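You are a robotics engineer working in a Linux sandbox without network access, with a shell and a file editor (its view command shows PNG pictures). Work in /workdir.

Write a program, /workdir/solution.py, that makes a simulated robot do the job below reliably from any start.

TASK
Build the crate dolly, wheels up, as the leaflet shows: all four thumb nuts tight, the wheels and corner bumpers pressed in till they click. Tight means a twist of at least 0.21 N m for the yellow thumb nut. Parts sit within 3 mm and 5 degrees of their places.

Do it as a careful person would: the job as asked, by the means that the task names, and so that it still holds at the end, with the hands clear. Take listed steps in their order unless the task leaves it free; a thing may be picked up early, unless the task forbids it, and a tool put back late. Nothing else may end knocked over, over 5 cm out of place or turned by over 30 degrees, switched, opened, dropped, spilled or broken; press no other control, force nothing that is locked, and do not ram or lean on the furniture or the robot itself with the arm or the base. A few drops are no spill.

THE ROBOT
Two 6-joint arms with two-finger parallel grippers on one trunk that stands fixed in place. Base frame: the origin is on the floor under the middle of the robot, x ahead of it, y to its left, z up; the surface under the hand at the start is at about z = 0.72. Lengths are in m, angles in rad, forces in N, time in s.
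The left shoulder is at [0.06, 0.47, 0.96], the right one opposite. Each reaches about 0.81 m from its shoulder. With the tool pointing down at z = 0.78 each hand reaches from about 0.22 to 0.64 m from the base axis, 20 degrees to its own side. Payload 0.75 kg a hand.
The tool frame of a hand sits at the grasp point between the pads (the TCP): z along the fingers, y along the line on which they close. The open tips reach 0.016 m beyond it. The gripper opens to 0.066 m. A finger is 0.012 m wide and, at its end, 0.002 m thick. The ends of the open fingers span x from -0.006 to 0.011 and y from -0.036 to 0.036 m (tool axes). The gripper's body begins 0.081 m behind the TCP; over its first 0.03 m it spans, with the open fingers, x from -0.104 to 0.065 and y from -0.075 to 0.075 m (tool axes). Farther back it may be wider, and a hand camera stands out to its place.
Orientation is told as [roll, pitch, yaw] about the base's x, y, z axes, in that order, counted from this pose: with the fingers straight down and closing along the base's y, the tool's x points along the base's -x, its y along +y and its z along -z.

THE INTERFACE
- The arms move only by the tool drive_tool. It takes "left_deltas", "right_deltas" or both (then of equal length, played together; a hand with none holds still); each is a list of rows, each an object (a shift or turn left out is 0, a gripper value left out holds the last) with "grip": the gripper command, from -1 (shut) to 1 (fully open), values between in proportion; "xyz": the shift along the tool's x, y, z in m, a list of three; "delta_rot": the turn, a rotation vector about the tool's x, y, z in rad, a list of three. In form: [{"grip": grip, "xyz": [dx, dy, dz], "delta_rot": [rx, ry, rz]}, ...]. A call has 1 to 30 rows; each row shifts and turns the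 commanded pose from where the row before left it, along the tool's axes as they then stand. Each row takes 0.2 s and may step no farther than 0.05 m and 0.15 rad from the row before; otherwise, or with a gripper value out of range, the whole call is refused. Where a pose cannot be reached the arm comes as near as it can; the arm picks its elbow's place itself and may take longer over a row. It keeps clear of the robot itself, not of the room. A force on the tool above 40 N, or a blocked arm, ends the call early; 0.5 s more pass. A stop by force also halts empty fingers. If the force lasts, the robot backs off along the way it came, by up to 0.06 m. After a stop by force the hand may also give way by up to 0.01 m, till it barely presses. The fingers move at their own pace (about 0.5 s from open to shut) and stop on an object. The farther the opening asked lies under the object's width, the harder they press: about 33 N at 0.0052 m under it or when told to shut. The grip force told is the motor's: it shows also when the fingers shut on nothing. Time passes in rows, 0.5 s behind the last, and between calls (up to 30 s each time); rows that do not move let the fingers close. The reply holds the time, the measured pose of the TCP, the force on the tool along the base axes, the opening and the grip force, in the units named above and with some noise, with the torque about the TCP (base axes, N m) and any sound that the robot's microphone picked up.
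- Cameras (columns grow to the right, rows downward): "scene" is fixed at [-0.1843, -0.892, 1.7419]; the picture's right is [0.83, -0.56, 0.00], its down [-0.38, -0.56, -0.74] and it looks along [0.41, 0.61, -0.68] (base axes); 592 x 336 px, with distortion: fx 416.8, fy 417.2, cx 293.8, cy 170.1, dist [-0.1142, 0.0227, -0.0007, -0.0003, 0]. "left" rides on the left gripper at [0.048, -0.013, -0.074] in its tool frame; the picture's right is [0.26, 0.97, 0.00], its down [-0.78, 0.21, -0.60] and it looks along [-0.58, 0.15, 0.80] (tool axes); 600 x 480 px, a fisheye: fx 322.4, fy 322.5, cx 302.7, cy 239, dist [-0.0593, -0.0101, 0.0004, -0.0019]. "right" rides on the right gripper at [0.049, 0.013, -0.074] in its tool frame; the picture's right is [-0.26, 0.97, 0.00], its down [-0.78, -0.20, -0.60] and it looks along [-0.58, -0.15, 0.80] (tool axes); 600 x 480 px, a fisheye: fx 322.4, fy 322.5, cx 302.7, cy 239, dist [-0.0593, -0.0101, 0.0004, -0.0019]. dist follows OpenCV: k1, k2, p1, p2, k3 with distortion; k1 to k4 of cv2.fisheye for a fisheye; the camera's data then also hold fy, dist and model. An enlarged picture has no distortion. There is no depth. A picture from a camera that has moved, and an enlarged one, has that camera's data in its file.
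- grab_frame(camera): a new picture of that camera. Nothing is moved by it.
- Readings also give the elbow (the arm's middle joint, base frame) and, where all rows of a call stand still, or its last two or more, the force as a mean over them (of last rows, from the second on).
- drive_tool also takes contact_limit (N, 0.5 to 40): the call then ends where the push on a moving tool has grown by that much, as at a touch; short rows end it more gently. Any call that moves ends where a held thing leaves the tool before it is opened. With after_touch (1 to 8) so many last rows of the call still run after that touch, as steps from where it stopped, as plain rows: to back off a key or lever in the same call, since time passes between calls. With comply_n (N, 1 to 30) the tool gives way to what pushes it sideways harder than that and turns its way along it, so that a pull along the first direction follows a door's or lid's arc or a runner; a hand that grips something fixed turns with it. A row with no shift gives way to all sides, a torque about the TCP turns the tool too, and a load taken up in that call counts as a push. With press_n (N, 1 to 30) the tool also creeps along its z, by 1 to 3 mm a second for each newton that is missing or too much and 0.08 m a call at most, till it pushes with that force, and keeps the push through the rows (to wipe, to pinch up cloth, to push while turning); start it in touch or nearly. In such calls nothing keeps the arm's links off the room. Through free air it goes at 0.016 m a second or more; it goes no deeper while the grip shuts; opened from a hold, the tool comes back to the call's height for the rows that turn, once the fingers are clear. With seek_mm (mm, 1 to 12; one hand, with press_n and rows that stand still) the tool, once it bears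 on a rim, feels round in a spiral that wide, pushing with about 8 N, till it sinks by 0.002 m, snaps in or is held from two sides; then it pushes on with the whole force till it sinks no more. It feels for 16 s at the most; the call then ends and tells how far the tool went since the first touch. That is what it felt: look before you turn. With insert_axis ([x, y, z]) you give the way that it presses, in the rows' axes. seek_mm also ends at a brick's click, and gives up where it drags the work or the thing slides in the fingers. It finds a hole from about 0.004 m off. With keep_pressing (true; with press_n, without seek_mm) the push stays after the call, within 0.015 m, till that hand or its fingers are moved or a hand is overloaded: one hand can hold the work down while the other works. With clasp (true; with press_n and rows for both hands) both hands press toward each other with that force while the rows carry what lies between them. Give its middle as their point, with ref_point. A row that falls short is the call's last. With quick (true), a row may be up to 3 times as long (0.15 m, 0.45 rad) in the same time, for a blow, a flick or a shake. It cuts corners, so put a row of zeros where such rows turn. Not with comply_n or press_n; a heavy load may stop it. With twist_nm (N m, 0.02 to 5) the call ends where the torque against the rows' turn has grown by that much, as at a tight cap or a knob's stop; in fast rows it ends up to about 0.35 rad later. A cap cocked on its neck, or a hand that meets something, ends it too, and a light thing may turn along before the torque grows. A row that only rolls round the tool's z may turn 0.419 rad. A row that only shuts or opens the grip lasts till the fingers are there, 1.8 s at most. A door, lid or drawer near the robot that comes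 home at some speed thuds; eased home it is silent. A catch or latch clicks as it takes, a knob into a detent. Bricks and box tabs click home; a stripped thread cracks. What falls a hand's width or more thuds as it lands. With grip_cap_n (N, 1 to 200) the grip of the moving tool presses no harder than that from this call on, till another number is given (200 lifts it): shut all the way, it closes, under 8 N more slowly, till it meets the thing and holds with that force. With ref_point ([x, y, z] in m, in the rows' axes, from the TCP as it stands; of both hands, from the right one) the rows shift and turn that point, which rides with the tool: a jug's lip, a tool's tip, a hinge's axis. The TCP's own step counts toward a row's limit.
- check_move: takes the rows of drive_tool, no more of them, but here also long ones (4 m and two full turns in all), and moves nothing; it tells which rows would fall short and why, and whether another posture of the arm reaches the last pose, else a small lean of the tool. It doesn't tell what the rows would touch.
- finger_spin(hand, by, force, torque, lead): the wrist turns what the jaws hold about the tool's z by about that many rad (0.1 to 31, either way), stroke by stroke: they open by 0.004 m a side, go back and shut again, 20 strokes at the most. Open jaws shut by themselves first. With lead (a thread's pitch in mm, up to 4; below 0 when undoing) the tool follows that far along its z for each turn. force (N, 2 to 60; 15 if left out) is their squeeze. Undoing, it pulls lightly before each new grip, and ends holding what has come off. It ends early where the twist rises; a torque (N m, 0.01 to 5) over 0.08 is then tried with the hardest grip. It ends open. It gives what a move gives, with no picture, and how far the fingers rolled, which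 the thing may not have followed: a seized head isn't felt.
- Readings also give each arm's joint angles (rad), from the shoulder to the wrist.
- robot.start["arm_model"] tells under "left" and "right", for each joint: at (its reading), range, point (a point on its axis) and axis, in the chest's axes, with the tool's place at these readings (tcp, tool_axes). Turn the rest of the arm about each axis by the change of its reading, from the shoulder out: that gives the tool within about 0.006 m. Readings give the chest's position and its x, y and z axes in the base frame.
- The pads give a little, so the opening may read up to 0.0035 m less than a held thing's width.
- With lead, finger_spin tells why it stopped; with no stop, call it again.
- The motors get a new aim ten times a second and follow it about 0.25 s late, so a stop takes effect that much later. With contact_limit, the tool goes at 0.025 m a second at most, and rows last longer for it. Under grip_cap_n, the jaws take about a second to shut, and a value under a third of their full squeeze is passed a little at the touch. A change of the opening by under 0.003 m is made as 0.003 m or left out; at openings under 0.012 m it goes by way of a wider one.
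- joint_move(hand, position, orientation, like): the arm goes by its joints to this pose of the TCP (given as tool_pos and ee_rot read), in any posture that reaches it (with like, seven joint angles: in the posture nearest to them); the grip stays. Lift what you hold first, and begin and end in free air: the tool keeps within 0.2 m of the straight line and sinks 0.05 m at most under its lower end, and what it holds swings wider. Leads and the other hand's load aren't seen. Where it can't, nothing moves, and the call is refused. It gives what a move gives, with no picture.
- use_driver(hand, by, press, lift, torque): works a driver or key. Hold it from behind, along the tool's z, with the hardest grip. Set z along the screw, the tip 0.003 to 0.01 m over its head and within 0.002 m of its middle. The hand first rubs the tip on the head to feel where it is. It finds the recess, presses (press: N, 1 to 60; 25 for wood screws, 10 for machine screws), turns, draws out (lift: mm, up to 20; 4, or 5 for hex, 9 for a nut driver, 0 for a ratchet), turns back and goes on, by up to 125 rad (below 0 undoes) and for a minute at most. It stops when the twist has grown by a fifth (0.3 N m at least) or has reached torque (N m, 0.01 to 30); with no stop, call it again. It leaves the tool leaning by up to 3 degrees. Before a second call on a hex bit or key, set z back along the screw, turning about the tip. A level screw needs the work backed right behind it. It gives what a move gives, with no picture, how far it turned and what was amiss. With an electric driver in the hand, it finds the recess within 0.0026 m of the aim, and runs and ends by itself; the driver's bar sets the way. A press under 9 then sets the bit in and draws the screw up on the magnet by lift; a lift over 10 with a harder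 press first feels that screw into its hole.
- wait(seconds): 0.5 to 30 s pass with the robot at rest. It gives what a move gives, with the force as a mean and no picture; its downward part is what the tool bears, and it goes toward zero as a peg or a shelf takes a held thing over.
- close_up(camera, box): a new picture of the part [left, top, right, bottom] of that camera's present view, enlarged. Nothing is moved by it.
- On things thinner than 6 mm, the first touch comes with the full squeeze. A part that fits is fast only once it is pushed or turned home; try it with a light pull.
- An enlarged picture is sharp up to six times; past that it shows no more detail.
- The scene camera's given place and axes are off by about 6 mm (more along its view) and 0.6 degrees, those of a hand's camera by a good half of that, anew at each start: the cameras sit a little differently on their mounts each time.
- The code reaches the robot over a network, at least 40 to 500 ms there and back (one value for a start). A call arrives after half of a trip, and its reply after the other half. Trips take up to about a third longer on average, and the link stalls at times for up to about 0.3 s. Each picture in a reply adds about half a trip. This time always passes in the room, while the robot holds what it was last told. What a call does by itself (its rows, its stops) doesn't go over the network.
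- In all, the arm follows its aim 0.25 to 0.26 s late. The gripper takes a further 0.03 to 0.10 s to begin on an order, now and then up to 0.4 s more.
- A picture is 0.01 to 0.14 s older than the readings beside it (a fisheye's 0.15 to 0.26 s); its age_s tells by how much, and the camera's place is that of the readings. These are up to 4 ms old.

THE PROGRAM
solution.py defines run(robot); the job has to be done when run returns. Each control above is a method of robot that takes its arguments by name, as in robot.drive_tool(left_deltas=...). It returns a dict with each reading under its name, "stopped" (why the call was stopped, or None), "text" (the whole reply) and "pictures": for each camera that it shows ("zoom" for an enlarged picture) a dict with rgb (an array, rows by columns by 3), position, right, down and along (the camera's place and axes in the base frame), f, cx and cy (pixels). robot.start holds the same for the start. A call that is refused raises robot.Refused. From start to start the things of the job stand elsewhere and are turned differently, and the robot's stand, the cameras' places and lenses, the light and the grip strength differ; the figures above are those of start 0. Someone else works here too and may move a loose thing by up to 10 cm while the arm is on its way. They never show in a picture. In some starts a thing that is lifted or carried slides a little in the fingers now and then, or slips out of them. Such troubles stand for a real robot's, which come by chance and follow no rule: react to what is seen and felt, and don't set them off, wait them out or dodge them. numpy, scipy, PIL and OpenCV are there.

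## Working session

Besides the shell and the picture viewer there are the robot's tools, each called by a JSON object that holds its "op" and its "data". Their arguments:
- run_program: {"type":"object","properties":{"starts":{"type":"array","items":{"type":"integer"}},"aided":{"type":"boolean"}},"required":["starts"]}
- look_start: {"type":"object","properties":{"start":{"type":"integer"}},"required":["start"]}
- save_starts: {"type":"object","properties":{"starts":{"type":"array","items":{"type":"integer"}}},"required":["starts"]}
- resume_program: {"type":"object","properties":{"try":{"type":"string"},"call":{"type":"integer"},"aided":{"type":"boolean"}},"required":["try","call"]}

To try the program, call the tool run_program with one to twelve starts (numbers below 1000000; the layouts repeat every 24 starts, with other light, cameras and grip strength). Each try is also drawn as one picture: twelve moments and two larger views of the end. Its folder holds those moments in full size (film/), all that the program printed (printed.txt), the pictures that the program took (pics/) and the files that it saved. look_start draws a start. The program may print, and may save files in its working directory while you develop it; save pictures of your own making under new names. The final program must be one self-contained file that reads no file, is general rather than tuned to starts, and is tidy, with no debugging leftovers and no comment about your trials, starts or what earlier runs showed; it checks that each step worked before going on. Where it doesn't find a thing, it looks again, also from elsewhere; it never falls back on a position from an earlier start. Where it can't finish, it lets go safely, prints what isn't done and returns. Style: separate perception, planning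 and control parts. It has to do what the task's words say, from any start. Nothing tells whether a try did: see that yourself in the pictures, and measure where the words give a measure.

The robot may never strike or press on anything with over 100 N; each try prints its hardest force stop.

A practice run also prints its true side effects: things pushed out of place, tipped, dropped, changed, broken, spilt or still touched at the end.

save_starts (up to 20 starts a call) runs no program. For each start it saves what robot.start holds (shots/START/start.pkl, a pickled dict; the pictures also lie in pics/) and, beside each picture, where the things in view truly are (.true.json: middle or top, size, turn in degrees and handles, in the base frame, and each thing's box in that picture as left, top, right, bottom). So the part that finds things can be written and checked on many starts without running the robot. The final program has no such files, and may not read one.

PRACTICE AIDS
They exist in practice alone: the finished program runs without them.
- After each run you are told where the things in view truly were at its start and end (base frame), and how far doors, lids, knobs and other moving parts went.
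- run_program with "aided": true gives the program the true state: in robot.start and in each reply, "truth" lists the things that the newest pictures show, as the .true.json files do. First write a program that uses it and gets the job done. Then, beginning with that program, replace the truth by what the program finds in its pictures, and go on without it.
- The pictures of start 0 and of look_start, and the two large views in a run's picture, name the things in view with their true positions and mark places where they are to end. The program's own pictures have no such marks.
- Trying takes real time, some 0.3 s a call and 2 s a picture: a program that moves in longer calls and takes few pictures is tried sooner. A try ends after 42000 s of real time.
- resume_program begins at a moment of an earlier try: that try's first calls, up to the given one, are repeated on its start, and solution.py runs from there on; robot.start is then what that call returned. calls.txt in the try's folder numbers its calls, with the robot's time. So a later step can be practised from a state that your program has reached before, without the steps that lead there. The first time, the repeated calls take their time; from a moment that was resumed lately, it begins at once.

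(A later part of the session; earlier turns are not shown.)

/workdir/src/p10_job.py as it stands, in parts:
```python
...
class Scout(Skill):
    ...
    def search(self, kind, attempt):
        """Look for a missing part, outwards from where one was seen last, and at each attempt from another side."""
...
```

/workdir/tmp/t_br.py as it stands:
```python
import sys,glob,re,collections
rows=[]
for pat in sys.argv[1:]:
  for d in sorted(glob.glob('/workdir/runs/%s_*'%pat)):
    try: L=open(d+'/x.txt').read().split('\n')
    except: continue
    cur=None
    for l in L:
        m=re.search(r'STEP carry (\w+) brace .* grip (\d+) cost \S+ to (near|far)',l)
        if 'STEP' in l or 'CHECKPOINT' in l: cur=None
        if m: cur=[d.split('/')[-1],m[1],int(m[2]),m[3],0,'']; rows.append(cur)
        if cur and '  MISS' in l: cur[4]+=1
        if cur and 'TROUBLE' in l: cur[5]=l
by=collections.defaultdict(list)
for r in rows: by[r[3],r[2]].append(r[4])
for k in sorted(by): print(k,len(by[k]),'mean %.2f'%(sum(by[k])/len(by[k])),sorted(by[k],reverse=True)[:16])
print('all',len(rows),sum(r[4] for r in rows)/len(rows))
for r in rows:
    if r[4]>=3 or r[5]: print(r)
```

{"op": "run_program", "data": {"starts": [144,98,122,124,131,117,97,121,123,109,94,115]}}

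```text
start 144: the program ran to its end; ended at 203 s after 126 calls; force stops 0; side effects: none; picture: runs/038_start144/film.png
truly, at the start (base frame, m): dolly brace middle [0.307, 0.142, 0.74], turned -90.0 degrees; dolly brace middle [0.307, -0.202, 0.74], turned -90.0 degrees; wheel fork middle [0.416, 0.228, 0.747], turned -90.0 degrees; wheel fork middle [0.543, 0.228, 0.747], turned -90.0 degrees; wheel fork middle [0.415, -0.288, 0.747], turned -90.0 degrees; wheel fork middle [0.542, -0.288, 0.747], turned -90.0 degrees; yellow thumb nut middle [0.249, 0.135, 0.728], turned 79.0 degrees; dolly wheel middle [0.541, 0.473, 0.739], turned 72.0 degrees; corner bumper middle [0.436, 0.355, 0.736], turned -78.0 degrees; yellow thumb nut middle [0.456, 0.426, 0.728], turned 94.0 degrees; dolly wheel middle [0.61, 0.34, 0.745], turned -20.0 degrees; corner bumper middle [0.547, 0.363, 0.736], turned -90.0 degrees; yellow thumb nut middle [0.377, -0.355, 0.734], turned -90.0 degrees; dolly wheel middle [0.457, -0.358, 0.751], turned -90.0 degrees; corner bumper middle [0.395, -0.44, 0.736], turned 124.0 degrees; yellow thumb nut middle [0.295, -0.425, 0.734], turned 108.0 degrees
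truly, at the end (base frame, m): dolly brace middle [0.549, -0.029, 0.746], turned -90.0 degrees; dolly brace middle [0.417, -0.03, 0.746], turned -90.0 degrees; wheel fork middle [0.416, 0.228, 0.747], turned -90.0 degrees; wheel fork middle [0.543, 0.228, 0.747], turned -90.0 degrees; wheel fork middle [0.415, -0.288, 0.747], turned -90.0 degrees; wheel fork middle [0.542, -0.288, 0.747], turned -90.0 degrees; dolly wheel middle [0.541, 0.473, 0.739], turned 72.0 degrees; corner bumper middle [0.436, 0.355, 0.736], turned -78.0 degrees; yellow thumb nut middle [0.456, 0.426, 0.728], turned 94.0 degrees; dolly wheel middle [0.61, 0.34, 0.745], turned -20.0 degrees; corner bumper middle [0.547, 0.363, 0.736], turned -90.0 degrees; yellow thumb nut middle [0.377, -0.355, 0.734], turned -90.0 degrees; dolly wheel middle [0.457, -0.358, 0.751], turned -90.0 degrees; corner bumper middle [0.395, -0.44, 0.736], turned 124.0 degrees; yellow thumb nut middle [0.295, -0.425, 0.734], turned 108.0 degrees; dolly wheel middle [0.582, -0.353, 0.745], turned -33.0 degrees
Not done: far left fork, far left nut, far left wheel, far left bumper, far right fork, far right nut, far right wheel, far right bumper, near left fork, near left nut, near left wheel, near left bumper, near right fork, near right nut, near right wheel, near right bumper
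stopped early

start 98: the program ran to its end; ended at 336 s after 176 calls; force stops 0; side effects: none; picture: runs/038_start98/film.png
truly, at the start (base frame, m): dolly brace middle [0.307, 0.142, 0.74], turned -90.0 degrees; dolly brace middle [0.307, -0.202, 0.74], turned -90.0 degrees; wheel fork middle [0.399, 0.307, 0.747], turned 176.0 degrees; wheel fork middle [0.542, 0.228, 0.747], turned -90.0 degrees; wheel fork middle [0.415, -0.288, 0.747], turned -90.0 degrees; wheel fork middle [0.542, -0.288, 0.747], turned -90.0 degrees; yellow thumb nut middle [0.471, 0.346, 0.734], turned 111.0 degrees; dolly wheel middle [0.487, 0.439, 0.739], turned -55.0 degrees; corner bumper middle [0.295, 0.389, 0.736], turned 38.0 degrees; yellow thumb nut middle [0.452, 0.28, 0.734], turned -9.0 degrees; dolly wheel middle [0.547, 0.298, 0.751], turned -90.0 degrees; corner bumper middle [0.547, 0.363, 0.736], turned -90.0 degrees; yellow thumb nut middle [0.377, -0.355, 0.734], turned -90.0 degrees; dolly wheel middle [0.457, -0.358, 0.751], turned -90.0 degrees; corner bumper middle [0.457, -0.485, 0.73], turned -59.0 degrees; yellow thumb nut middle [0.377, -0.42, 0.734], turned -90.0 degrees
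truly, at the end (base frame, m): dolly brace middle [0.461, -0.023, 0.748], turned -89.0 degrees; dolly brace middle [0.328, -0.025, 0.752], turned -89.0 degrees; wheel fork middle [0.399, 0.306, 0.747], turned 176.0 degrees; wheel fork middle [0.543, 0.228, 0.747], turned -90.0 degrees; wheel fork middle [0.416, -0.288, 0.747], turned -90.0 degrees; wheel fork middle [0.543, -0.288, 0.747], turned -90.0 degrees; yellow thumb nut middle [0.471, 0.346, 0.734], turned 111.0 degrees; dolly wheel middle [0.487, 0.439, 0.739], turned -55.0 degrees; corner bumper middle [0.295, 0.389, 0.736], turned 38.0 degrees; dolly wheel middle [0.547, 0.298, 0.751], turned -90.0 degrees; corner bumper middle [0.547, 0.363, 0.736], turned -90.0 degrees; yellow thumb nut middle [0.377, -0.355, 0.734], turned -90.0 degrees; dolly wheel middle [0.457, -0.358, 0.751], turned -90.0 degrees; corner bumper middle [0.457, -0.485, 0.73], turned -59.0 degrees; yellow thumb nut middle [0.377, -0.42, 0.734], turned -90.0 degrees; corner bumper middle [0.271, -0.475, 0.73], turned -135.0 degrees
Not done: far left fork, far left nut, far left wheel, far left bumper, far right fork, far right nut, far right wheel, far right bumper, near left fork, near left nut, near left wheel, near left bumper, near right fork, near right nut, near right wheel, near right bumper
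stopped early

start 122: the program ran to its end; ended at 252 s after 153 calls; force stops 0; side effects: none; picture: runs/038_start122/film.png
truly, at the start (base frame, m): dolly brace middle [0.307, 0.142, 0.74], turned -90.0 degrees; dolly brace middle [0.307, -0.202, 0.74], turned -90.0 degrees; wheel fork middle [0.399, 0.306, 0.747], turned 176.0 degrees; wheel fork middle [0.543, 0.228, 0.747], turned -90.0 degrees; wheel fork middle [0.415, -0.288, 0.747], turned -90.0 degrees; wheel fork middle [0.542, -0.288, 0.747], turned -90.0 degrees; yellow thumb nut middle [0.471, 0.346, 0.734], turned 111.0 degrees; dolly wheel middle [0.487, 0.439, 0.739], turned -55.0 degrees; corner bumper middle [0.295, 0.389, 0.736], turned 38.0 degrees; yellow thumb nut middle [0.452, 0.28, 0.734], turned -10.0 degrees; dolly wheel middle [0.547, 0.298, 0.751], turned -90.0 degrees; corner bumper middle [0.547, 0.363, 0.736], turned -90.0 degrees; yellow thumb nut middle [0.377, -0.355, 0.734], turned -90.0 degrees; dolly wheel middle [0.457, -0.358, 0.751], turned -90.0 degrees; corner bumper middle [0.457, -0.485, 0.73], turned -59.0 degrees; yellow thumb nut middle [0.377, -0.42, 0.734], turned -90.0 degrees
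truly, at the end (base frame, m): dolly brace middle [0.458, -0.02, 0.748], turned -90.0 degrees; dolly brace middle [0.326, -0.021, 0.752], turned -90.0 degrees; wheel fork middle [0.543, 0.228, 0.747], turned -90.0 degrees; wheel fork middle [0.416, -0.288, 0.747], turned -90.0 degrees; wheel fork middle [0.543, -0.288, 0.747], turned -90.0 degrees; yellow thumb nut middle [0.471, 0.346, 0.734], turned 111.0 degrees; dolly wheel middle [0.487, 0.439, 0.739], turned -55.0 degrees; corner bumper middle [0.295, 0.389, 0.736], turned 38.0 degrees; dolly wheel middle [0.547, 0.298, 0.751], turned -90.0 degrees; yellow thumb nut middle [0.377, -0.355, 0.734], turned -90.0 degrees; dolly wheel middle [0.457, -0.358, 0.751], turned -90.0 degrees; corner bumper middle [0.457, -0.485, 0.73], turned -59.0 degrees; yellow thumb nut middle [0.377, -0.42, 0.734], turned -90.0 degrees; dolly wheel middle [0.547, -0.358, 0.751], turned -90.0 degrees; corner bumper middle [0.271, -0.475, 0.73], turned -135.0 degrees; barcode reader clear key middle [0.316, 0.588, 0.763], slid to -0.0 (shut 0.0, open 0.002)
truly, parts that move: barcode reader clear key slides from 0 (shut) to 2 (open) mm: -0 at the start, -0 to -0 on the way, -0 at the end
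Not done: far left fork, far left nut, far left wheel, far left bumper, far right fork, far right nut, far right wheel, far right bumper, near left fork, near left nut, near left wheel, near left bumper, near right fork, near right nut, near right wheel, near right bumper
stopped early

start 124: the program ran to its end; ended at 215 s after 143 calls; force stops 0; side effects: none; picture: runs/038_start124/film.png
truly, at the start (base frame, m): dolly brace middle [0.307, 0.192, 0.74], turned -90.0 degrees; dolly brace middle [0.307, -0.152, 0.74], turned -90.0 degrees; wheel fork middle [0.424, 0.295, 0.747], turned 12.0 degrees; wheel fork middle [0.542, 0.278, 0.747], turned -90.0 degrees; wheel fork middle [0.415, -0.238, 0.747], turned -90.0 degrees; wheel fork middle [0.542, -0.238, 0.747], turned -90.0 degrees; yellow thumb nut middle [0.333, 0.521, 0.728], turned 113.0 degrees; dolly wheel middle [0.282, 0.436, 0.745], turned 131.0 degrees; corner bumper middle [0.503, 0.506, 0.73], turned 13.0 degrees; yellow thumb nut middle [0.354, 0.45, 0.728], turned 78.0 degrees; dolly wheel middle [0.505, 0.391, 0.745], turned 116.0 degrees; corner bumper middle [0.607, 0.405, 0.736], turned -158.0 degrees; yellow thumb nut middle [0.377, -0.305, 0.734], turned -90.0 degrees; dolly wheel middle [0.429, -0.304, 0.745], turned -79.0 degrees; corner bumper middle [0.436, -0.421, 0.73], turned 65.0 degrees; yellow thumb nut middle [0.515, -0.337, 0.734], turned 171.0 degrees
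truly, at the end (base frame, m): dolly brace middle [0.417, 0.019, 0.746], turned -90.0 degrees; dolly brace middle [0.549, 0.018, 0.746], turned -90.0 degrees; wheel fork middle [0.424, 0.295, 0.747], turned 12.0 degrees; wheel fork middle [0.543, 0.278, 0.747], turned -90.0 degrees; wheel fork middle [0.416, -0.238, 0.747], turned -90.0 degrees; wheel fork middle [0.543, -0.238, 0.747], turned -90.0 degrees; yellow thumb nut middle [0.333, 0.521, 0.728], turned 113.0 degrees; dolly wheel middle [0.282, 0.436, 0.745], turned 130.0 degrees; corner bumper middle [0.503, 0.506, 0.73], turned 13.0 degrees; yellow thumb nut middle [0.354, 0.45, 0.728], turned 78.0 degrees; dolly wheel middle [0.39, 0.385, 0.745], turned -175.0 degrees; yellow thumb nut middle [0.377, -0.305, 0.734], turned -90.0 degrees; dolly wheel middle [0.429, -0.304, 0.745], turned -78.0 degrees; corner bumper middle [0.436, -0.421, 0.73], turned 65.0 degrees; yellow thumb nut middle [0.515, -0.337, 0.734], turned 171.0 degrees; dolly wheel middle [0.627, -0.302, 0.741], turned 0.0 degrees
Not done: far left fork, far left nut, far left wheel, far left bumper, far right fork, far right nut, far right wheel, far right bumper, near left fork, near left nut, near left wheel, near left bumper, near right fork, near right nut, near right wheel, near right bumper
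stopped early

start 131: the program ran to its end; ended at 198 s after 120 calls; force stops 0; side effects: none; picture: runs/038_start131/film.png
truly, at the start (base frame, m): dolly brace middle [0.307, 0.142, 0.74], turned -90.0 degrees; dolly brace middle [0.307, -0.202, 0.74], turned -90.0 degrees; wheel fork middle [0.416, 0.228, 0.747], turned -90.0 degrees; wheel fork middle [0.543, 0.228, 0.747], turned -90.0 degrees; wheel fork middle [0.409, -0.306, 0.747], turned 92.0 degrees; wheel fork middle [0.542, -0.288, 0.747], turned -90.0 degrees; yellow thumb nut middle [0.292, 0.359, 0.734], turned -82.0 degrees; dolly wheel middle [0.405, 0.299, 0.745], turned -161.0 degrees; corner bumper middle [0.46, 0.404, 0.734], turned 79.0 degrees; yellow thumb nut middle [0.319, 0.437, 0.728], turned -122.0 degrees; dolly wheel middle [0.547, 0.298, 0.751], turned -90.0 degrees; corner bumper middle [0.568, 0.362, 0.736], turned -150.0 degrees; yellow thumb nut middle [0.377, -0.355, 0.734], turned -90.0 degrees; dolly wheel middle [0.457, -0.358, 0.751], turned -90.0 degrees; corner bumper middle [0.414, -0.436, 0.736], turned -15.0 degrees; yellow thumb nut middle [0.603, -0.428, 0.734], turned -16.0 degrees
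truly, at the end (base frame, m): dolly brace middle [0.548, -0.029, 0.746], turned -90.0 degrees; dolly brace middle [0.417, -0.03, 0.746], turned -90.0 degrees; wheel fork middle [0.416, 0.228, 0.747], turned -90.0 degrees; wheel fork middle [0.543, 0.228, 0.747], turned -90.0 degrees; wheel fork middle [0.409, -0.306, 0.747], turned 92.0 degrees; wheel fork middle [0.542, -0.288, 0.747], turned -90.0 degrees; dolly wheel middle [0.405, 0.299, 0.745], turned -160.0 degrees; corner bumper middle [0.46, 0.404, 0.734], turned 79.0 degrees; yellow thumb nut middle [0.319, 0.437, 0.728], turned -122.0 degrees; dolly wheel middle [0.547, 0.298, 0.751], turned -90.0 degrees; corner bumper middle [0.568, 0.362, 0.736], turned -150.0 degrees; yellow thumb nut middle [0.377, -0.355, 0.734], turned -90.0 degrees; dolly wheel middle [0.457, -0.358, 0.751], turned -90.0 degrees; corner bumper middle [0.414, -0.436, 0.736], turned -15.0 degrees; yellow thumb nut middle [0.603, -0.428, 0.734], turned -16.0 degrees; dolly wheel middle [0.605, -0.351, 0.745], turned 38.0 degrees
Not done: far left fork, far left nut, far left wheel, far left bumper, far right fork, far right nut, far right wheel, far right bumper, near left fork, near left nut, near left wheel, near left bumper, near right fork, near right nut, near right wheel, near right bumper
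stopped early

start 117: the program ran to its end; ended at 353 s after 230 calls; force stops 0; side effects: none; picture: runs/038_start117/film.png
truly, at the start (base frame, m): dolly brace middle [0.357, 0.142, 0.74], turned -90.0 degrees; dolly brace middle [0.357, -0.202, 0.74], turned -90.0 degrees; wheel fork middle [0.465, 0.228, 0.747], turned -90.0 degrees; wheel fork middle [0.592, 0.228, 0.747], turned -90.0 degrees; wheel fork middle [0.465, -0.288, 0.747], turned -90.0 degrees; wheel fork middle [0.63, -0.279, 0.747], turned -78.0 degrees; yellow thumb nut middle [0.295, 0.215, 0.728], turned -80.0 degrees; dolly wheel middle [0.302, 0.158, 0.739], turned 84.0 degrees; corner bumper middle [0.45, 0.331, 0.736], turned 144.0 degrees; yellow thumb nut middle [0.38, 0.386, 0.734], turned -78.0 degrees; dolly wheel middle [0.657, 0.294, 0.745], turned 104.0 degrees; corner bumper middle [0.558, 0.306, 0.736], turned -151.0 degrees; yellow thumb nut middle [0.427, -0.355, 0.734], turned -90.0 degrees; dolly wheel middle [0.507, -0.358, 0.751], turned -90.0 degrees; corner bumper middle [0.676, -0.439, 0.734], turned -50.0 degrees; yellow thumb nut middle [0.354, -0.484, 0.728], turned -172.0 degrees
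truly, at the end (base frame, m): dolly brace middle [0.464, -0.02, 0.748], turned -90.0 degrees; dolly brace middle [0.332, -0.02, 0.754], turned -90.0 degrees; wheel fork middle [0.412, 0.278, 0.747], turned -135.0 degrees; wheel fork middle [0.593, 0.228, 0.747], turned -90.0 degrees; wheel fork middle [0.466, -0.288, 0.747], turned -90.0 degrees; wheel fork middle [0.63, -0.279, 0.747], turned -78.0 degrees; yellow thumb nut middle [0.513, 0.355, 0.734], turned 70.0 degrees; dolly wheel middle [0.633, 0.353, 0.745], turned 177.0 degrees; corner bumper middle [0.45, 0.331, 0.736], turned 144.0 degrees; yellow thumb nut middle [0.38, 0.386, 0.734], turned -78.0 degrees; dolly wheel middle [0.657, 0.294, 0.745], turned 105.0 degrees; corner bumper middle [0.558, 0.306, 0.736], turned -151.0 degrees; yellow thumb nut middle [0.427, -0.355, 0.734], turned -90.0 degrees; corner bumper middle [0.677, -0.439, 0.734], turned -50.0 degrees; yellow thumb nut middle [0.354, -0.484, 0.728], turned -172.0 degrees; dolly wheel middle [0.597, -0.358, 0.751], turned -90.0 degrees
Not done: far left fork, far left nut, far left wheel, far left bumper, far right fork, far right nut, far right wheel, far right bumper, near left fork, near left nut, near left wheel, near left bumper, near right fork, near right nut, near right wheel, near right bumper
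stopped early

start 97: the program ran to its end; ended at 250 s after 123 calls; force stops 0; side effects: none; picture: runs/038_start97/film.png
truly, at the start (base frame, m): dolly brace middle [0.307, 0.092, 0.74], turned -90.0 degrees; dolly brace middle [0.307, -0.252, 0.74], turned -90.0 degrees; wheel fork middle [0.415, 0.178, 0.747], turned -90.0 degrees; wheel fork middle [0.542, 0.178, 0.747], turned -90.0 degrees; wheel fork middle [0.415, -0.338, 0.747], turned -90.0 degrees; wheel fork middle [0.542, -0.338, 0.747], turned -90.0 degrees; yellow thumb nut middle [0.401, 0.243, 0.734], turned 26.0 degrees; dolly wheel middle [0.57, 0.423, 0.739], turned 91.0 degrees; corner bumper middle [0.337, 0.352, 0.734], turned -52.0 degrees; yellow thumb nut middle [0.318, 0.298, 0.734], turned 89.0 degrees; dolly wheel middle [0.606, 0.255, 0.745], turned -88.0 degrees; corner bumper middle [0.547, 0.313, 0.736], turned -90.0 degrees; yellow thumb nut middle [0.377, -0.405, 0.734], turned -90.0 degrees; dolly wheel middle [0.457, -0.408, 0.751], turned -90.0 degrees; corner bumper middle [0.603, -0.524, 0.73], turned -42.0 degrees; yellow thumb nut middle [0.545, -0.529, 0.728], turned 175.0 degrees
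truly, at the end (base frame, m): dolly brace middle [0.549, -0.08, 0.746], turned -90.0 degrees; dolly brace middle [0.416, -0.08, 0.746], turned -90.0 degrees; wheel fork middle [0.416, 0.178, 0.747], turned -90.0 degrees; wheel fork middle [0.543, 0.178, 0.747], turned -90.0 degrees; wheel fork middle [0.416, -0.338, 0.747], turned -90.0 degrees; yellow thumb nut middle [0.401, 0.243, 0.734], turned 26.0 degrees; dolly wheel middle [0.57, 0.423, 0.739], turned 91.0 degrees; corner bumper middle [0.337, 0.353, 0.734], turned -52.0 degrees; yellow thumb nut middle [0.318, 0.298, 0.734], turned 89.0 degrees; dolly wheel middle [0.606, 0.255, 0.745], turned -86.0 degrees; corner bumper middle [0.547, 0.313, 0.736], turned -90.0 degrees; yellow thumb nut middle [0.377, -0.405, 0.734], turned -90.0 degrees; dolly wheel middle [0.457, -0.408, 0.751], turned -90.0 degrees; corner bumper middle [0.603, -0.524, 0.73], turned -42.0 degrees; yellow thumb nut middle [0.545, -0.529, 0.728], turned 175.0 degrees; dolly wheel middle [0.546, -0.395, 0.745], turned 179.0 degrees
Not done: far left fork, far left nut, far left wheel, far left bumper, far right fork, far right nut, far right wheel, far right bumper, near left fork, near left nut, near left wheel, near left bumper, near right fork, near right nut, near right wheel, near right bumper
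stopped early

start 121: the program ran to its end; ended at 205 s after 103 calls; force stops 0; side effects: none; picture: runs/038_start121/film.png
truly, at the start (base frame, m): dolly brace middle [0.307, 0.092, 0.74], turned -90.0 degrees; dolly brace middle [0.307, -0.252, 0.74], turned -90.0 degrees; wheel fork middle [0.416, 0.178, 0.747], turned -90.0 degrees; wheel fork middle [0.543, 0.178, 0.747], turned -90.0 degrees; wheel fork middle [0.415, -0.338, 0.747], turned -90.0 degrees; wheel fork middle [0.542, -0.338, 0.747], turned -90.0 degrees; yellow thumb nut middle [0.401, 0.243, 0.734], turned 26.0 degrees; dolly wheel middle [0.57, 0.423, 0.739], turned 91.0 degrees; corner bumper middle [0.337, 0.352, 0.734], turned -52.0 degrees; yellow thumb nut middle [0.318, 0.298, 0.734], turned 89.0 degrees; dolly wheel middle [0.606, 0.255, 0.745], turned -88.0 degrees; corner bumper middle [0.547, 0.313, 0.736], turned -90.0 degrees; yellow thumb nut middle [0.377, -0.405, 0.734], turned -90.0 degrees; dolly wheel middle [0.457, -0.408, 0.751], turned -90.0 degrees; corner bumper middle [0.603, -0.524, 0.73], turned -42.0 degrees; yellow thumb nut middle [0.545, -0.529, 0.728], turned 175.0 degrees
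truly, at the end (base frame, m): dolly brace middle [0.549, -0.08, 0.746], turned -90.0 degrees; dolly brace middle [0.416, -0.081, 0.746], turned -90.0 degrees; wheel fork middle [0.416, 0.178, 0.747], turned -90.0 degrees; wheel fork middle [0.543, 0.178, 0.747], turned -90.0 degrees; wheel fork middle [0.415, -0.338, 0.747], turned -90.0 degrees; wheel fork middle [0.542, -0.338, 0.747], turned -90.0 degrees; yellow thumb nut middle [0.401, 0.243, 0.734], turned 26.0 degrees; dolly wheel middle [0.57, 0.423, 0.739], turned 91.0 degrees; corner bumper middle [0.337, 0.352, 0.734], turned -52.0 degrees; yellow thumb nut middle [0.318, 0.298, 0.734], turned 89.0 degrees; dolly wheel middle [0.606, 0.255, 0.745], turned -86.0 degrees; corner bumper middle [0.547, 0.313, 0.736], turned -90.0 degrees; yellow thumb nut middle [0.377, -0.405, 0.734], turned -90.0 degrees; dolly wheel middle [0.457, -0.408, 0.751], turned -90.0 degrees; corner bumper middle [0.603, -0.524, 0.73], turned -42.0 degrees; yellow thumb nut middle [0.545, -0.529, 0.728], turned 175.0 degrees
Not done: far left fork, far left nut, far left wheel, far left bumper, far right fork, far right nut, far right wheel, far right bumper, near left fork, near left nut, near left wheel, near left bumper, near right fork, near right nut, near right wheel, near right bumper
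stopped early

start 123: the program ran to its end; ended at 320 s after 194 calls; force stops 1, the hardest at 40 N; side effects: none; picture: runs/038_start123/film.png
truly, at the start (base frame, m): dolly brace middle [0.357, 0.192, 0.74], turned -90.0 degrees; dolly brace middle [0.357, -0.152, 0.74], turned -90.0 degrees; wheel fork middle [0.465, 0.32, 0.747], turned 17.0 degrees; wheel fork middle [0.593, 0.278, 0.747], turned -90.0 degrees; wheel fork middle [0.465, -0.238, 0.747], turned -90.0 degrees; wheel fork middle [0.632, -0.248, 0.747], turned -80.0 degrees; yellow thumb nut middle [0.548, 0.519, 0.728], turned 76.0 degrees; dolly wheel middle [0.464, 0.417, 0.745], turned 83.0 degrees; corner bumper middle [0.467, 0.498, 0.73], turned -68.0 degrees; yellow thumb nut middle [0.523, 0.428, 0.734], turned 78.0 degrees; dolly wheel middle [0.595, 0.358, 0.745], turned 167.0 degrees; corner bumper middle [0.597, 0.413, 0.736], turned -90.0 degrees; yellow thumb nut middle [0.427, -0.305, 0.734], turned -90.0 degrees; dolly wheel middle [0.507, -0.308, 0.751], turned -90.0 degrees; corner bumper middle [0.413, -0.392, 0.736], turned -114.0 degrees; yellow thumb nut middle [0.671, -0.387, 0.731], turned -89.0 degrees
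truly, at the end (base frame, m): dolly brace middle [0.372, 0.003, 0.752], turned -88.0 degrees; dolly brace middle [0.505, 0.008, 0.748], turned -88.0 degrees; wheel fork middle [0.465, 0.32, 0.747], turned 17.0 degrees; wheel fork middle [0.593, 0.278, 0.747], turned -90.0 degrees; wheel fork middle [0.58, -0.365, 0.747], turned -90.0 degrees; wheel fork middle [0.632, -0.248, 0.747], turned -80.0 degrees; yellow thumb nut middle [0.548, 0.519, 0.728], turned 76.0 degrees; dolly wheel middle [0.464, 0.417, 0.745], turned 84.0 degrees; corner bumper middle [0.467, 0.498, 0.73], turned -68.0 degrees; yellow thumb nut middle [0.523, 0.428, 0.734], turned 78.0 degrees; dolly wheel middle [0.595, 0.358, 0.745], turned 168.0 degrees; corner bumper middle [0.597, 0.413, 0.736], turned -90.0 degrees; yellow thumb nut middle [0.427, -0.305, 0.734], turned -90.0 degrees; dolly wheel middle [0.507, -0.308, 0.751], turned -90.0 degrees; corner bumper middle [0.413, -0.392, 0.736], turned -114.0 degrees; yellow thumb nut middle [0.671, -0.387, 0.731], turned -89.0 degrees
Not done: far left fork, far left nut, far left wheel, far left bumper, far right fork, far right nut, far right wheel, far right bumper, near left fork, near left nut, near left wheel, near left bumper, near right fork, near right nut, near right wheel, near right bumper
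Setback (1 x): stopped in row 3 (right hand): the force on the tool passed its limit at 40 N (the readings are from after the stop).
stopped early

start 109: the program ran to its end; ended at 199 s after 105 calls; force stops 0; side effects: none; picture: runs/038_start109/film.png
truly, at the start (base frame, m): dolly brace middle [0.307, 0.042, 0.74], turned -90.0 degrees; dolly brace middle [0.307, -0.302, 0.74], turned -90.0 degrees; wheel fork middle [0.421, 0.298, 0.746], turned -75.0 degrees; wheel fork middle [0.543, 0.128, 0.747], turned -90.0 degrees; wheel fork middle [0.415, -0.388, 0.747], turned -90.0 degrees; wheel fork middle [0.542, -0.388, 0.747], turned -90.0 degrees; yellow thumb nut middle [0.241, 0.139, 0.728], turned 41.0 degrees; dolly wheel middle [0.374, 0.204, 0.745], turned -138.0 degrees; corner bumper middle [0.297, 0.283, 0.736], turned -161.0 degrees; yellow thumb nut middle [0.623, 0.349, 0.728], turned -74.0 degrees; dolly wheel middle [0.549, 0.185, 0.745], turned -84.0 degrees; corner bumper middle [0.547, 0.263, 0.736], turned -90.0 degrees; yellow thumb nut middle [0.377, -0.455, 0.734], turned -90.0 degrees; dolly wheel middle [0.457, -0.458, 0.751], turned -90.0 degrees; corner bumper middle [0.294, -0.495, 0.736], turned 80.0 degrees; yellow thumb nut middle [0.482, -0.558, 0.731], turned 110.0 degrees
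truly, at the end (base frame, m): dolly brace middle [0.548, -0.13, 0.746], turned -90.0 degrees; dolly brace middle [0.415, -0.131, 0.746], turned 90.0 degrees; wheel fork middle [0.421, 0.298, 0.746], turned -75.0 degrees; wheel fork middle [0.543, 0.128, 0.747], turned -90.0 degrees; wheel fork middle [0.415, -0.388, 0.747], turned -90.0 degrees; wheel fork middle [0.542, -0.388, 0.747], turned -90.0 degrees; yellow thumb nut middle [0.241, 0.139, 0.728], turned 41.0 degrees; dolly wheel middle [0.374, 0.204, 0.745], turned -137.0 degrees; corner bumper middle [0.297, 0.283, 0.736], turned -161.0 degrees; yellow thumb nut middle [0.623, 0.349, 0.728], turned -74.0 degrees; dolly wheel middle [0.549, 0.185, 0.745], turned -83.0 degrees; corner bumper middle [0.547, 0.263, 0.736], turned -90.0 degrees; yellow thumb nut middle [0.377, -0.455, 0.734], turned -90.0 degrees; dolly wheel middle [0.457, -0.458, 0.751], turned -90.0 degrees; corner bumper middle [0.294, -0.495, 0.736], turned 80.0 degrees; yellow thumb nut middle [0.482, -0.558, 0.731], turned 110.0 degrees
Not done: far left fork, far left nut, far left wheel, far left bumper, far right fork, far right nut, far right wheel, far right bumper, near left fork, near left nut, near left wheel, near left bumper, near right fork, near right nut, near right wheel, near right bumper
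stopped early

start 94: the program ran to its end; ended at 405 s after 211 calls; force stops 0; side effects: none; picture: runs/038_start94/film.png
truly, at the start (base frame, m): dolly brace middle [0.357, 0.092, 0.74], turned -90.0 degrees; dolly brace middle [0.357, -0.252, 0.74], turned -90.0 degrees; wheel fork middle [0.466, 0.21, 0.747], turned 9.0 degrees; wheel fork middle [0.638, 0.169, 0.747], turned -93.0 degrees; wheel fork middle [0.465, -0.338, 0.747], turned -90.0 degrees; wheel fork middle [0.592, -0.338, 0.747], turned -90.0 degrees; yellow thumb nut middle [0.512, 0.372, 0.728], turned -94.0 degrees; dolly wheel middle [0.584, 0.392, 0.739], turned 80.0 degrees; corner bumper middle [0.388, 0.382, 0.73], turned -5.0 degrees; yellow thumb nut middle [0.325, 0.289, 0.734], turned -70.0 degrees; dolly wheel middle [0.654, 0.289, 0.745], turned -97.0 degrees; corner bumper middle [0.597, 0.313, 0.736], turned -90.0 degrees; yellow thumb nut middle [0.427, -0.405, 0.734], turned -90.0 degrees; dolly wheel middle [0.507, -0.408, 0.751], turned -90.0 degrees; corner bumper middle [0.496, -0.532, 0.73], turned -136.0 degrees; yellow thumb nut middle [0.372, -0.439, 0.734], turned 111.0 degrees
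truly, at the end (base frame, m): dolly brace middle [0.465, -0.024, 0.748], turned -90.0 degrees; dolly brace middle [0.332, -0.024, 0.754], turned -90.0 degrees; wheel fork middle [0.502, 0.305, 0.747], turned -90.0 degrees; wheel fork middle [0.372, 0.271, 0.747], turned -45.0 degrees; wheel fork middle [0.466, -0.338, 0.747], turned -90.0 degrees; wheel fork middle [0.593, -0.338, 0.747], turned -90.0 degrees; yellow thumb nut middle [0.512, 0.372, 0.728], turned -94.0 degrees; dolly wheel middle [0.584, 0.392, 0.739], turned 80.0 degrees; corner bumper middle [0.388, 0.382, 0.73], turned -5.0 degrees; yellow thumb nut middle [0.325, 0.289, 0.734], turned -70.0 degrees; dolly wheel middle [0.654, 0.289, 0.745], turned -99.0 degrees; corner bumper middle [0.597, 0.313, 0.736], turned -90.0 degrees; dolly wheel middle [0.507, -0.408, 0.751], turned -90.0 degrees; corner bumper middle [0.496, -0.532, 0.73], turned -136.0 degrees; yellow thumb nut middle [0.372, -0.439, 0.734], turned 111.0 degrees; dolly wheel middle [0.672, -0.399, 0.739], turned -83.0 degrees
Not done: far left fork, far left nut, far left wheel, far left bumper, far right fork, far right nut, far right wheel, far right bumper, near left fork, near left nut, near left wheel, near left bumper, near right fork, near right nut, near right wheel, near right bumper
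stopped early

start 115: the program ran to its end; ended at 465 s after 291 calls; force stops 2, the hardest at 47 N; side effects: none; picture: runs/038_start115/film.png
truly, at the start (base frame, m): dolly brace middle [0.407, 0.092, 0.74], turned -90.0 degrees; dolly brace middle [0.407, -0.252, 0.74], turned -90.0 degrees; wheel fork middle [0.513, 0.219, 0.747], turned -162.0 degrees; wheel fork middle [0.643, 0.178, 0.747], turned -90.0 degrees; wheel fork middle [0.515, -0.338, 0.747], turned -90.0 degrees; wheel fork middle [0.642, -0.338, 0.747], turned -90.0 degrees; yellow thumb nut middle [0.348, 0.167, 0.728], turned -96.0 degrees; dolly wheel middle [0.568, 0.409, 0.739], turned -141.0 degrees; corner bumper middle [0.479, 0.425, 0.73], turned 134.0 degrees; yellow thumb nut middle [0.433, 0.285, 0.734], turned -97.0 degrees; dolly wheel middle [0.612, 0.301, 0.745], turned 126.0 degrees; corner bumper middle [0.692, 0.307, 0.736], turned 69.0 degrees; yellow thumb nut middle [0.477, -0.405, 0.734], turned -90.0 degrees; dolly wheel middle [0.557, -0.408, 0.751], turned -90.0 degrees; corner bumper middle [0.547, -0.504, 0.736], turned -63.0 degrees; yellow thumb nut middle [0.41, -0.521, 0.728], turned 142.0 degrees
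truly, at the end (base frame, m): dolly brace middle [0.518, -0.08, 0.748], turned -90.0 degrees; dolly brace middle [0.386, -0.08, 0.754], turned -89.0 degrees; wheel fork middle [0.513, 0.219, 0.747], turned -162.0 degrees; wheel fork middle [0.643, 0.178, 0.747], turned -90.0 degrees; wheel fork middle [0.515, -0.338, 0.747], turned -90.0 degrees; wheel fork middle [0.642, -0.338, 0.747], turned -90.0 degrees; yellow thumb nut middle [0.348, 0.167, 0.728], turned -96.0 degrees; dolly wheel middle [0.568, 0.409, 0.739], turned -141.0 degrees; yellow thumb nut middle [0.433, 0.285, 0.734], turned -97.0 degrees; dolly wheel middle [0.612, 0.301, 0.745], turned 127.0 degrees; corner bumper middle [0.692, 0.307, 0.736], turned 69.0 degrees; yellow thumb nut middle [0.477, -0.405, 0.734], turned -90.0 degrees; dolly wheel middle [0.557, -0.408, 0.751], turned -90.0 degrees; corner bumper middle [0.547, -0.504, 0.736], turned -63.0 degrees; yellow thumb nut middle [0.41, -0.521, 0.728], turned 142.0 degrees; dolly wheel middle [0.729, -0.408, 0.739], turned 38.0 degrees
Not done: far left fork, far left nut, far left wheel, far left bumper, far right fork, far right nut, far right wheel, far right bumper, near left fork, near left nut, near left wheel, near left bumper, near right fork, near right nut, near right wheel, near right bumper
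Setback (1 x): stopped in row 4 (right hand): the force on the tool passed its limit at 45 N (the readings are from after the stop).
Setback (1 x): stopped in row 4 (right hand): the force on the tool passed its limit at 47 N (the readings are from after the stop).
stopped early
```

```bash
cd /workdir/tmp; python3 t_br.py 038; for s in 123 115; do echo == $s; grep -B22 -A3 " STOP " ../runs/038_start$s/x.txt | grep -v "anchor mat\|along mat" | cut -c1-150; done
```

```text
('far', 6) 6 mean 0.33 [2, 0, 0, 0, 0, 0]
('far', 7) 2 mean 1.50 [2, 1]
('far', 8) 1 mean 0.00 [0]
('far', 9) 3 mean 2.67 [5, 2, 1]
('near', 5) 10 mean 0.70 [2, 1, 1, 1, 1, 1, 0, 0, 0, 0]
('near', 6) 2 mean 1.50 [3, 0]
('near', 7) 1 mean 0.00 [0]
('near', 8) 1 mean 1.00 [1]
all 26 0.9230769230769231
['038_start115', 'right', 6, 'near', 0, '121 TROUBLE stopped in row 4 (right hand): the force on the tool passed its limit at 45 N (the readings are from after the stop) ']
['038_start115', 'right', 7, 'near', 0, '147 TROUBLE stopped in row 4 (right hand): the force on the tool passed its limit at 47 N (the readings are from after the stop) ']
['038_start123', 'left', 6, 'near', 3, '']
['038_start124', 'left', 9, 'far', 5, '']
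== 123
123   at grip [-0.7 -0.8 -0.5 -2.2  4.1 -4.3]
124   gripped 32.00 33.60
126 go right 10 [ 559.8 -365.7  807.6] lean 0 q [ 2.3  7.2 13.4 -0.7 10.7  2.1] miss [ 0.5  0.4  1.3 -0.5 -0.8  5.2]
127   refit fork 0.48 359 [ 0.3 -0.3 -0.2  3.4 -3.5 -6.4]
133   refit fork 0.55 285 [ 0.1  0.1  0.4 -2.5  1.4  0.1]
133 CHECKPOINT t=220 cpu=30
133 STEP Shift(station=(-0.094, -0.022), pitch=8)
134 go right 13 [ 305.  -500.   955.7] lean 0 q [-1.  -3.  22.5 -0.7 11.9 -1.3] miss [ 0.5  1.2  0.1  1.  -1.  -2.9]
136 go left 14 [423.7 207.2 805.3] lean 8 q [-6.7  5.1 17.5  1.5  7.9 -7.4] miss [-3.7  1.3 -0.9  2.1  4.1  1.4]
137   anchor deck 0.73 374 [-0.2 -0.2 -1.  -0.9 -2.2 -3. ] 
139   anchor deck 0.70 307 [ 0.3 -0.2 -0.8 -3.  -3.7 -0.9] 
144 go right 15 [ 423.  -167.1  805.5] lean 8 q [ 7.7  5.6 16.5 -2.   8.2  8.2] miss [ 0.5 -0.1  0.5  2.7 -0.8 -6.2]
145   anchor deck 0.71 290 [ 0.4 -0.2 -1.3 -3.3 -0.4  0.4] 
147   anchor deck 0.72 249 [ 0.7  0.1 -0.4 -0.1 -0.7 -0.6] 
150   pegs [11.2, 11.2]
151   lead [39.2  1.1] [(array([ 3.1, -0.5,  3.9, -0.3, -6.4,  0.6]), array([-1. ,  1.3, -6.7])), (array([ 3.4, -0.9,  3.4,  4.9, -1.4, -4.9]), array(
152 STOP ['stopped in row 16 (left hand): the held thing left the tool; the commanded pose is now the measured one']
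155   lead [-48.2 -21.6] [(array([  0.6,   4.2,  -1.2,  14.1, -10.6,   3.3]), array([ -7.9, -10.7,  12.4]))]
156 STOP ['stopped in row 3 (right hand): the force on the tool passed its limit at 40 N (the readings are from after the stop); the commanded pose is
158 TROUBLE stopped in row 3 (right hand): the force on the tool passed its limit at 40 N (the readings are from after the stop) 
158 CHECKPOINT t=263 cpu=31
158 STEP carry left brace [-11.5 -61.7   4.8] grip 8 cost 2.6 to far
== 115
103 CHECKPOINT t=207 cpu=37
103 STEP carry right brace [-135.4 -172.4   10.1] grip 6 cost 1.2 to near
105 go right 14 [ 404.1 -270.7  799.3] lean 8 q [  4.4   4.   19.6   2.3   7.1 -12.2] miss [-0.9  0.1 -0.5  1.3  1.1  6. ]
106   anchor deck 0.73 392 [ 0.7 -0.2 -1.8  3.3 -0.9  1.5] 
106   refit brace 0.80 251 [ 0.8 -0.1  0.4  2.8 -0.3 -1.1]
108   anchor deck 0.74 289 [ 0.8 -0.  -1.   2.5 -2.3  2. ] 
108   refit brace 0.82 263 [-0.4  0.6 -0.9  2.5 -3.   0.1]
112   at grip [-0.8 -0.1  0.3 -1.3  2.  -2.6]
113   gripped 39.50 27.90
115 go right 12 [513.2 -98.6 805.9] lean 8 q [ 6.3  9.6  9.1  1.6 12.1 -9.4] miss [  5.5   1.5   6.9   7.4 -11.7  -2.2]
117   along deck -0.56 sd 0.26 prior 0.98
117   anchor deck 0.74 414 [-0.1 -0.5  0.3  2.5 -2.6  1.9] 
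117   refit brace 0.77 242 [ 0.2 -2.6  0.5 -3.5  6.   3. ]
118 go right 6 [ 567.2 -123.4  804.3] lean 8 q [  5.4  11.7   4.6   1.6  14.3 -10. ] miss [-1.1  1.2 -0.4  4.2 -1.3  0.6]
119   along deck 0.05 sd 0.09 prior 0.97
119   anchor deck 0.62 203 [-0.8  0.   0.1  1.3 -1.7  0.6] 
120 STOP ['stopped in row 4 (right hand): the force on the tool passed its limit at 45 N (the readings are from after the stop); the commanded pose is
121 TROUBLE stopped in row 4 (right hand): the force on the tool passed its limit at 45 N (the readings are from after the stop) 
121 CHECKPOINT t=234 cpu=39
122 go right 11 [462.4 -96.8 805.5] lean 8 q [ 6.9  7.9 12.1  1.6 10.5 -9. ] miss [ 1.7  0.7 -0.4  2.1 -3.5 -2.4]
--
129 CHECKPOINT t=245 cpu=40
129 STEP carry right brace [-116.3   -0.5   -0.2] grip 7 cost 1.7 to near
131 go right 4 [ 462.2 -102.   806.5] lean 16 q [  6.4   7.3  13.5   3.2   9.  -10.4] miss [-0.7  1.8 -1.5 -0.1  4.6  7.5]
132   anchor deck 0.62 505 [ 0.  -0.1  0.1 -1.4  1.6 -1.2] 
132   refit brace 0.85 221 [-0.   1.3 -0.2 -2.9 -0.9 -0.1]
134   anchor deck 0.55 433 [-0.5  0.3 -1.1 -0.2  1.2  1.3] 
134   refit brace 0.77 249 [-0.1  0.1 -0.2  0.5 -2.5 -0. ]
138   at grip [ 0.9 -1.3 -0.2 -5.2 -0.4 -4.1]
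139   gripped 39.50 28.20
141 go right 7 [ 512.7 -101.1  807. ] lean 16 q [  5.8   8.9  10.4   3.   10.7 -10.5] miss [-0.8  3.   2.2 10.5 -1.5  1.9]
143   along deck -0.12 sd 0.33 prior 0.91
143   anchor deck 0.76 392 [-0.5 -0.1  0.   1.5 -2.5  2.6] 
143   refit brace 0.72 234 [ 0.3 -1.3  0.8  7.4 -1.1 -4.9]
144 go right 8 [ 578.4 -119.6  806.2] lean 16 q [  5.   11.7   5.    2.9  13.6 -10.7] miss [ 1.4  1.8  3.8  8.6 -5.  -0.9]
145   along deck 0.17 sd 0.08 prior 1.00
145   anchor deck 0.54 221 [-0.3  0.2 -0.1 -0.7 -1.8  0.1] 
146 STOP ['stopped in row 4 (right hand): the force on the tool passed its limit at 47 N (the readings are from after the stop); the commanded pose is
147 TROUBLE stopped in row 4 (right hand): the force on the tool passed its limit at 47 N (the readings are from after the stop) 
147 CHECKPOINT t=268 cpu=42
148 go right 6 [ 566.5 -139.7  810.2] lean 16 q [  4.8  10.1   7.9   3.   12.3 -11.2] miss [ 0.   2.3  0.5  8.6 -2.9  1.5]
```

```bash
cd /workdir/tmp; cat > t_br2.py <<'E'
import sys,glob,re
for d in sorted(glob.glob('/workdir/runs/%s_*'%sys.argv[1])):
    cur=None
    for l in open(d+'/x.txt'):
        m=re.search(r'STEP carry (\w+) brace .* grip (\d+) cost \S+ to (near|far)',l)
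        if 'CHECKPOINT' in l and cur: print(cur); cur=None
        if m: cur='%s %s g%s %s:'%(d.split('start')[-1],m[1][0],m[2],m[3])
        if not cur: continue
        m=re.search(r'along deck (\S+) sd (\S+)',l)
        if m: cur+=' %.1f(%.1f)'%(float(m[1]),float(m[2]))
        m=re.search(r'lined up \[\s*(\S+)\s+(\S+)',l)
        if m: cur+=' L[%s %s]'%(m[1],m[2])
        m=re.search(r'  MISS.*offset \[\s*(\S+)\s+(\S+).*landing \[\s*(\S+)\s+(\S+)\s+([\d.]+)',l)
        if m: cur+=' MISS[%s %s %s]'%(m[3],m[4],m[5])
        m=re.search(r'verify brace \w+ \[\s*(\S+)',l)
        if m: cur+=' OK'
E
python3 t_br2.py 038
```

```text
109 r g6 far: 2.9(2.5) -0.2(0.1) 1.6(2.7) L[0.4 -0.3] 0.0(0.0) OK
109 r g5 near: -1.5(0.2) -0.0(0.1) -1.4(0.2) L[-0.5 0.1] -0.4(0.2) MISS[1.7 1.3 25.3] 0.1(0.2) L[0.3 -0.2] 0.1(0.0) OK
115 r g6 near: -0.6(0.3) 0.1(0.1)
115 r g7 near: -0.1(0.3) 0.2(0.1)
115 r g8 near: 0.6(2.1) 0.1(0.1) 1.8(2.4) L[-1. 0.3] 0.3(2.3) MISS[-0.4 2.2 25.3] 0.1(2.2) L[0.7 0.6] 0.1(0.1) OK
115 r g6 far: 0.3(1.9) -0.6(0.1) 0.7(2.3) L[0.1 0.2] -0.1(0.0) OK
117 r g5 near: -0.6(0.2) 0.7(0.1) -0.5(0.2) L[1.3 1.3] -0.7(0.2) MISS[2.6 3.3 25.9] -0.4(0.2) L[-0.9 -0.4] 0.1(0.0) OK
117 r g6 far: 0.0(2.0) -0.7(0.1) -1.3(2.3) L[1.2 0.2] -0.4(0.0) OK
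121 r g7 far: 3.7(2.9) 0.4(0.1) 3.2(3.0) L[0.3 -0.1] 3.0(3.0) MISS[1.6 3.7 26.1] 3.9(2.9) L[0.3 0.5] 0.0(0.1) OK
121 r g5 near: -1.4(0.2) -0.2(0.1) -1.0(0.2) L[-0.1 -0.2] 0.3(0.0) OK
122 r g5 near: 1.3(0.2) 1.2(0.1) 0.3(0.2) L[-0. -0.4] 0.1(0.1) OK
122 r g6 far: 1.0(2.2) 0.6(0.1) 0.6(2.6) L[0.1 -0.3] 0.4(0.0) OK
123 l g6 near: 0.7(0.3) -0.2(0.1) 0.7(0.3) L[0.1 -0.5] 0.8(0.3) MISS[0.1 0.4 25.3] -0.1(0.3) L[-0.2 -0.1] -0.0(0.4) MISS[0.8 -1.1 25.9] 0.2(0.2) L[-0.1 -0.2] 0.1(0.3) MISS[0.1 -1.9 26.4] 0.1(0.3) L[-0.2 0.3] -0.7(0.0) OK
123 l g8 far: 1.3(2.2) 2.2(0.1) -1.8(2.5) L[-0.2 0.4] 0.8(0.1) OK
124 l g5 near: 2.3(0.2) 0.4(0.1) 1.2(0.2) L[-0. 0.8] 0.2(0.0) OK
124 l g9 far: -2.2(0.8) 0.7(0.1) -3.2(2.3) L[0.3 0.2] -2.4(2.7) MISS[2.4 -0.7 26.3] -2.3(2.4) L[-0.2 0.5] -3.2(2.3) MISS[-1.1 -1.7 26.3] -2.6(2.4) L[0.5 0.3] -2.7(2.5) MISS[1. -1.9 26.5] -2.3(2.3) L[0.4 -0.9] -2.7(2.7) MISS[2.7 0.3 26.6] 0.4(0.1) -3.8(2.5) L[0.4 0.] -2.5(2.4) MISS[-3.6 1.2 26.4] -1.4(2.5) L[1. -1.1] -0.8(0.1) OK
131 r g5 near: 1.0(0.2) 0.2(0.1) -0.1(0.2) L[-0.3 -0.2] 0.1(0.1) OK
131 r g9 far: 1.2(2.7) 0.4(0.1) 2.2(2.8) L[-0.4 0.] 2.9(2.8) MISS[1.2 2.6 26.4] 2.7(2.7) L[-0.4 1.6] 2.8(2.9) MISS[1.2 1.3 26.1] 3.4(2.8) L[0.7 -0.4] 0.7(0.1) OK
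144 r g5 near: 1.8(0.2) 1.1(0.1) -0.0(0.2) L[-0.9 -1.3] -0.1(0.2) MISS[1.6 2.6 26.5] 0.0(0.2) L[0.3 -0.2] 0.4(0.2) MISS[0.8 1.4 26.5] -0.1(0.2) L[0.2 0.4] 0.4(0.0) OK
144 r g9 far: 1.2(1.8) 0.6(0.1) -3.0(4.3) L[-0.1 -0.3] 4.1(3.1) MISS[1.2 2.9 26.5] 3.8(3.0) L[-0.4 -0.] 2.9(0.1) OK
94 r g5 near: -0.5(0.2) -0.4(0.1) -0.9(0.2) L[-0.3 0.3] -0.4(0.2) MISS[2.9 2.2 26.3] -0.0(0.2) L[0.6 0.3] 0.1(0.0) OK
94 r g6 far: -1.2(2.2) -1.2(0.1) -0.9(2.3) L[-1.1 -1.5] -0.5(2.4) MISS[1.4 1.3 26.] 0.7(2.4) L[-0.1 -0.3] 1.9(2.4) MISS[0.7 1.4 25.4] 0.5(2.3) L[-0.1 -0.2] -0.8(0.0) OK
97 r g7 far: 1.1(2.6) -0.7(0.1) 2.0(2.9) L[-0.1 0.1] 2.1(2.9) MISS[1.2 -0.4 26.3] 2.3(2.5) L[-0.8 1.3] 1.8(2.7) MISS[1. -0.1 26.1] 3.4(2.8) L[-0.2 0.3] -0.2(0.1) OK
97 r g5 near: -0.7(0.2) -0.4(0.1) -0.8(0.2) L[0.4 -0.3] 0.3(0.2) MISS[0.7 -0.1 25.4] 0.5(0.2) L[0.4 0.] -0.7(0.0) OK
98 r g5 near: 1.1(0.2) 0.8(0.1) 0.1(0.3) L[0. 0.3] 0.0(0.3) MISS[0.9 1.7 25.3] -0.5(0.3) L[-0.1 0.4] 0.2(0.1) OK
98 r g6 far: -0.2(2.2) 0.6(0.1) 0.6(2.2) L[-0.5 0.3] 0.4(0.0) OK
```

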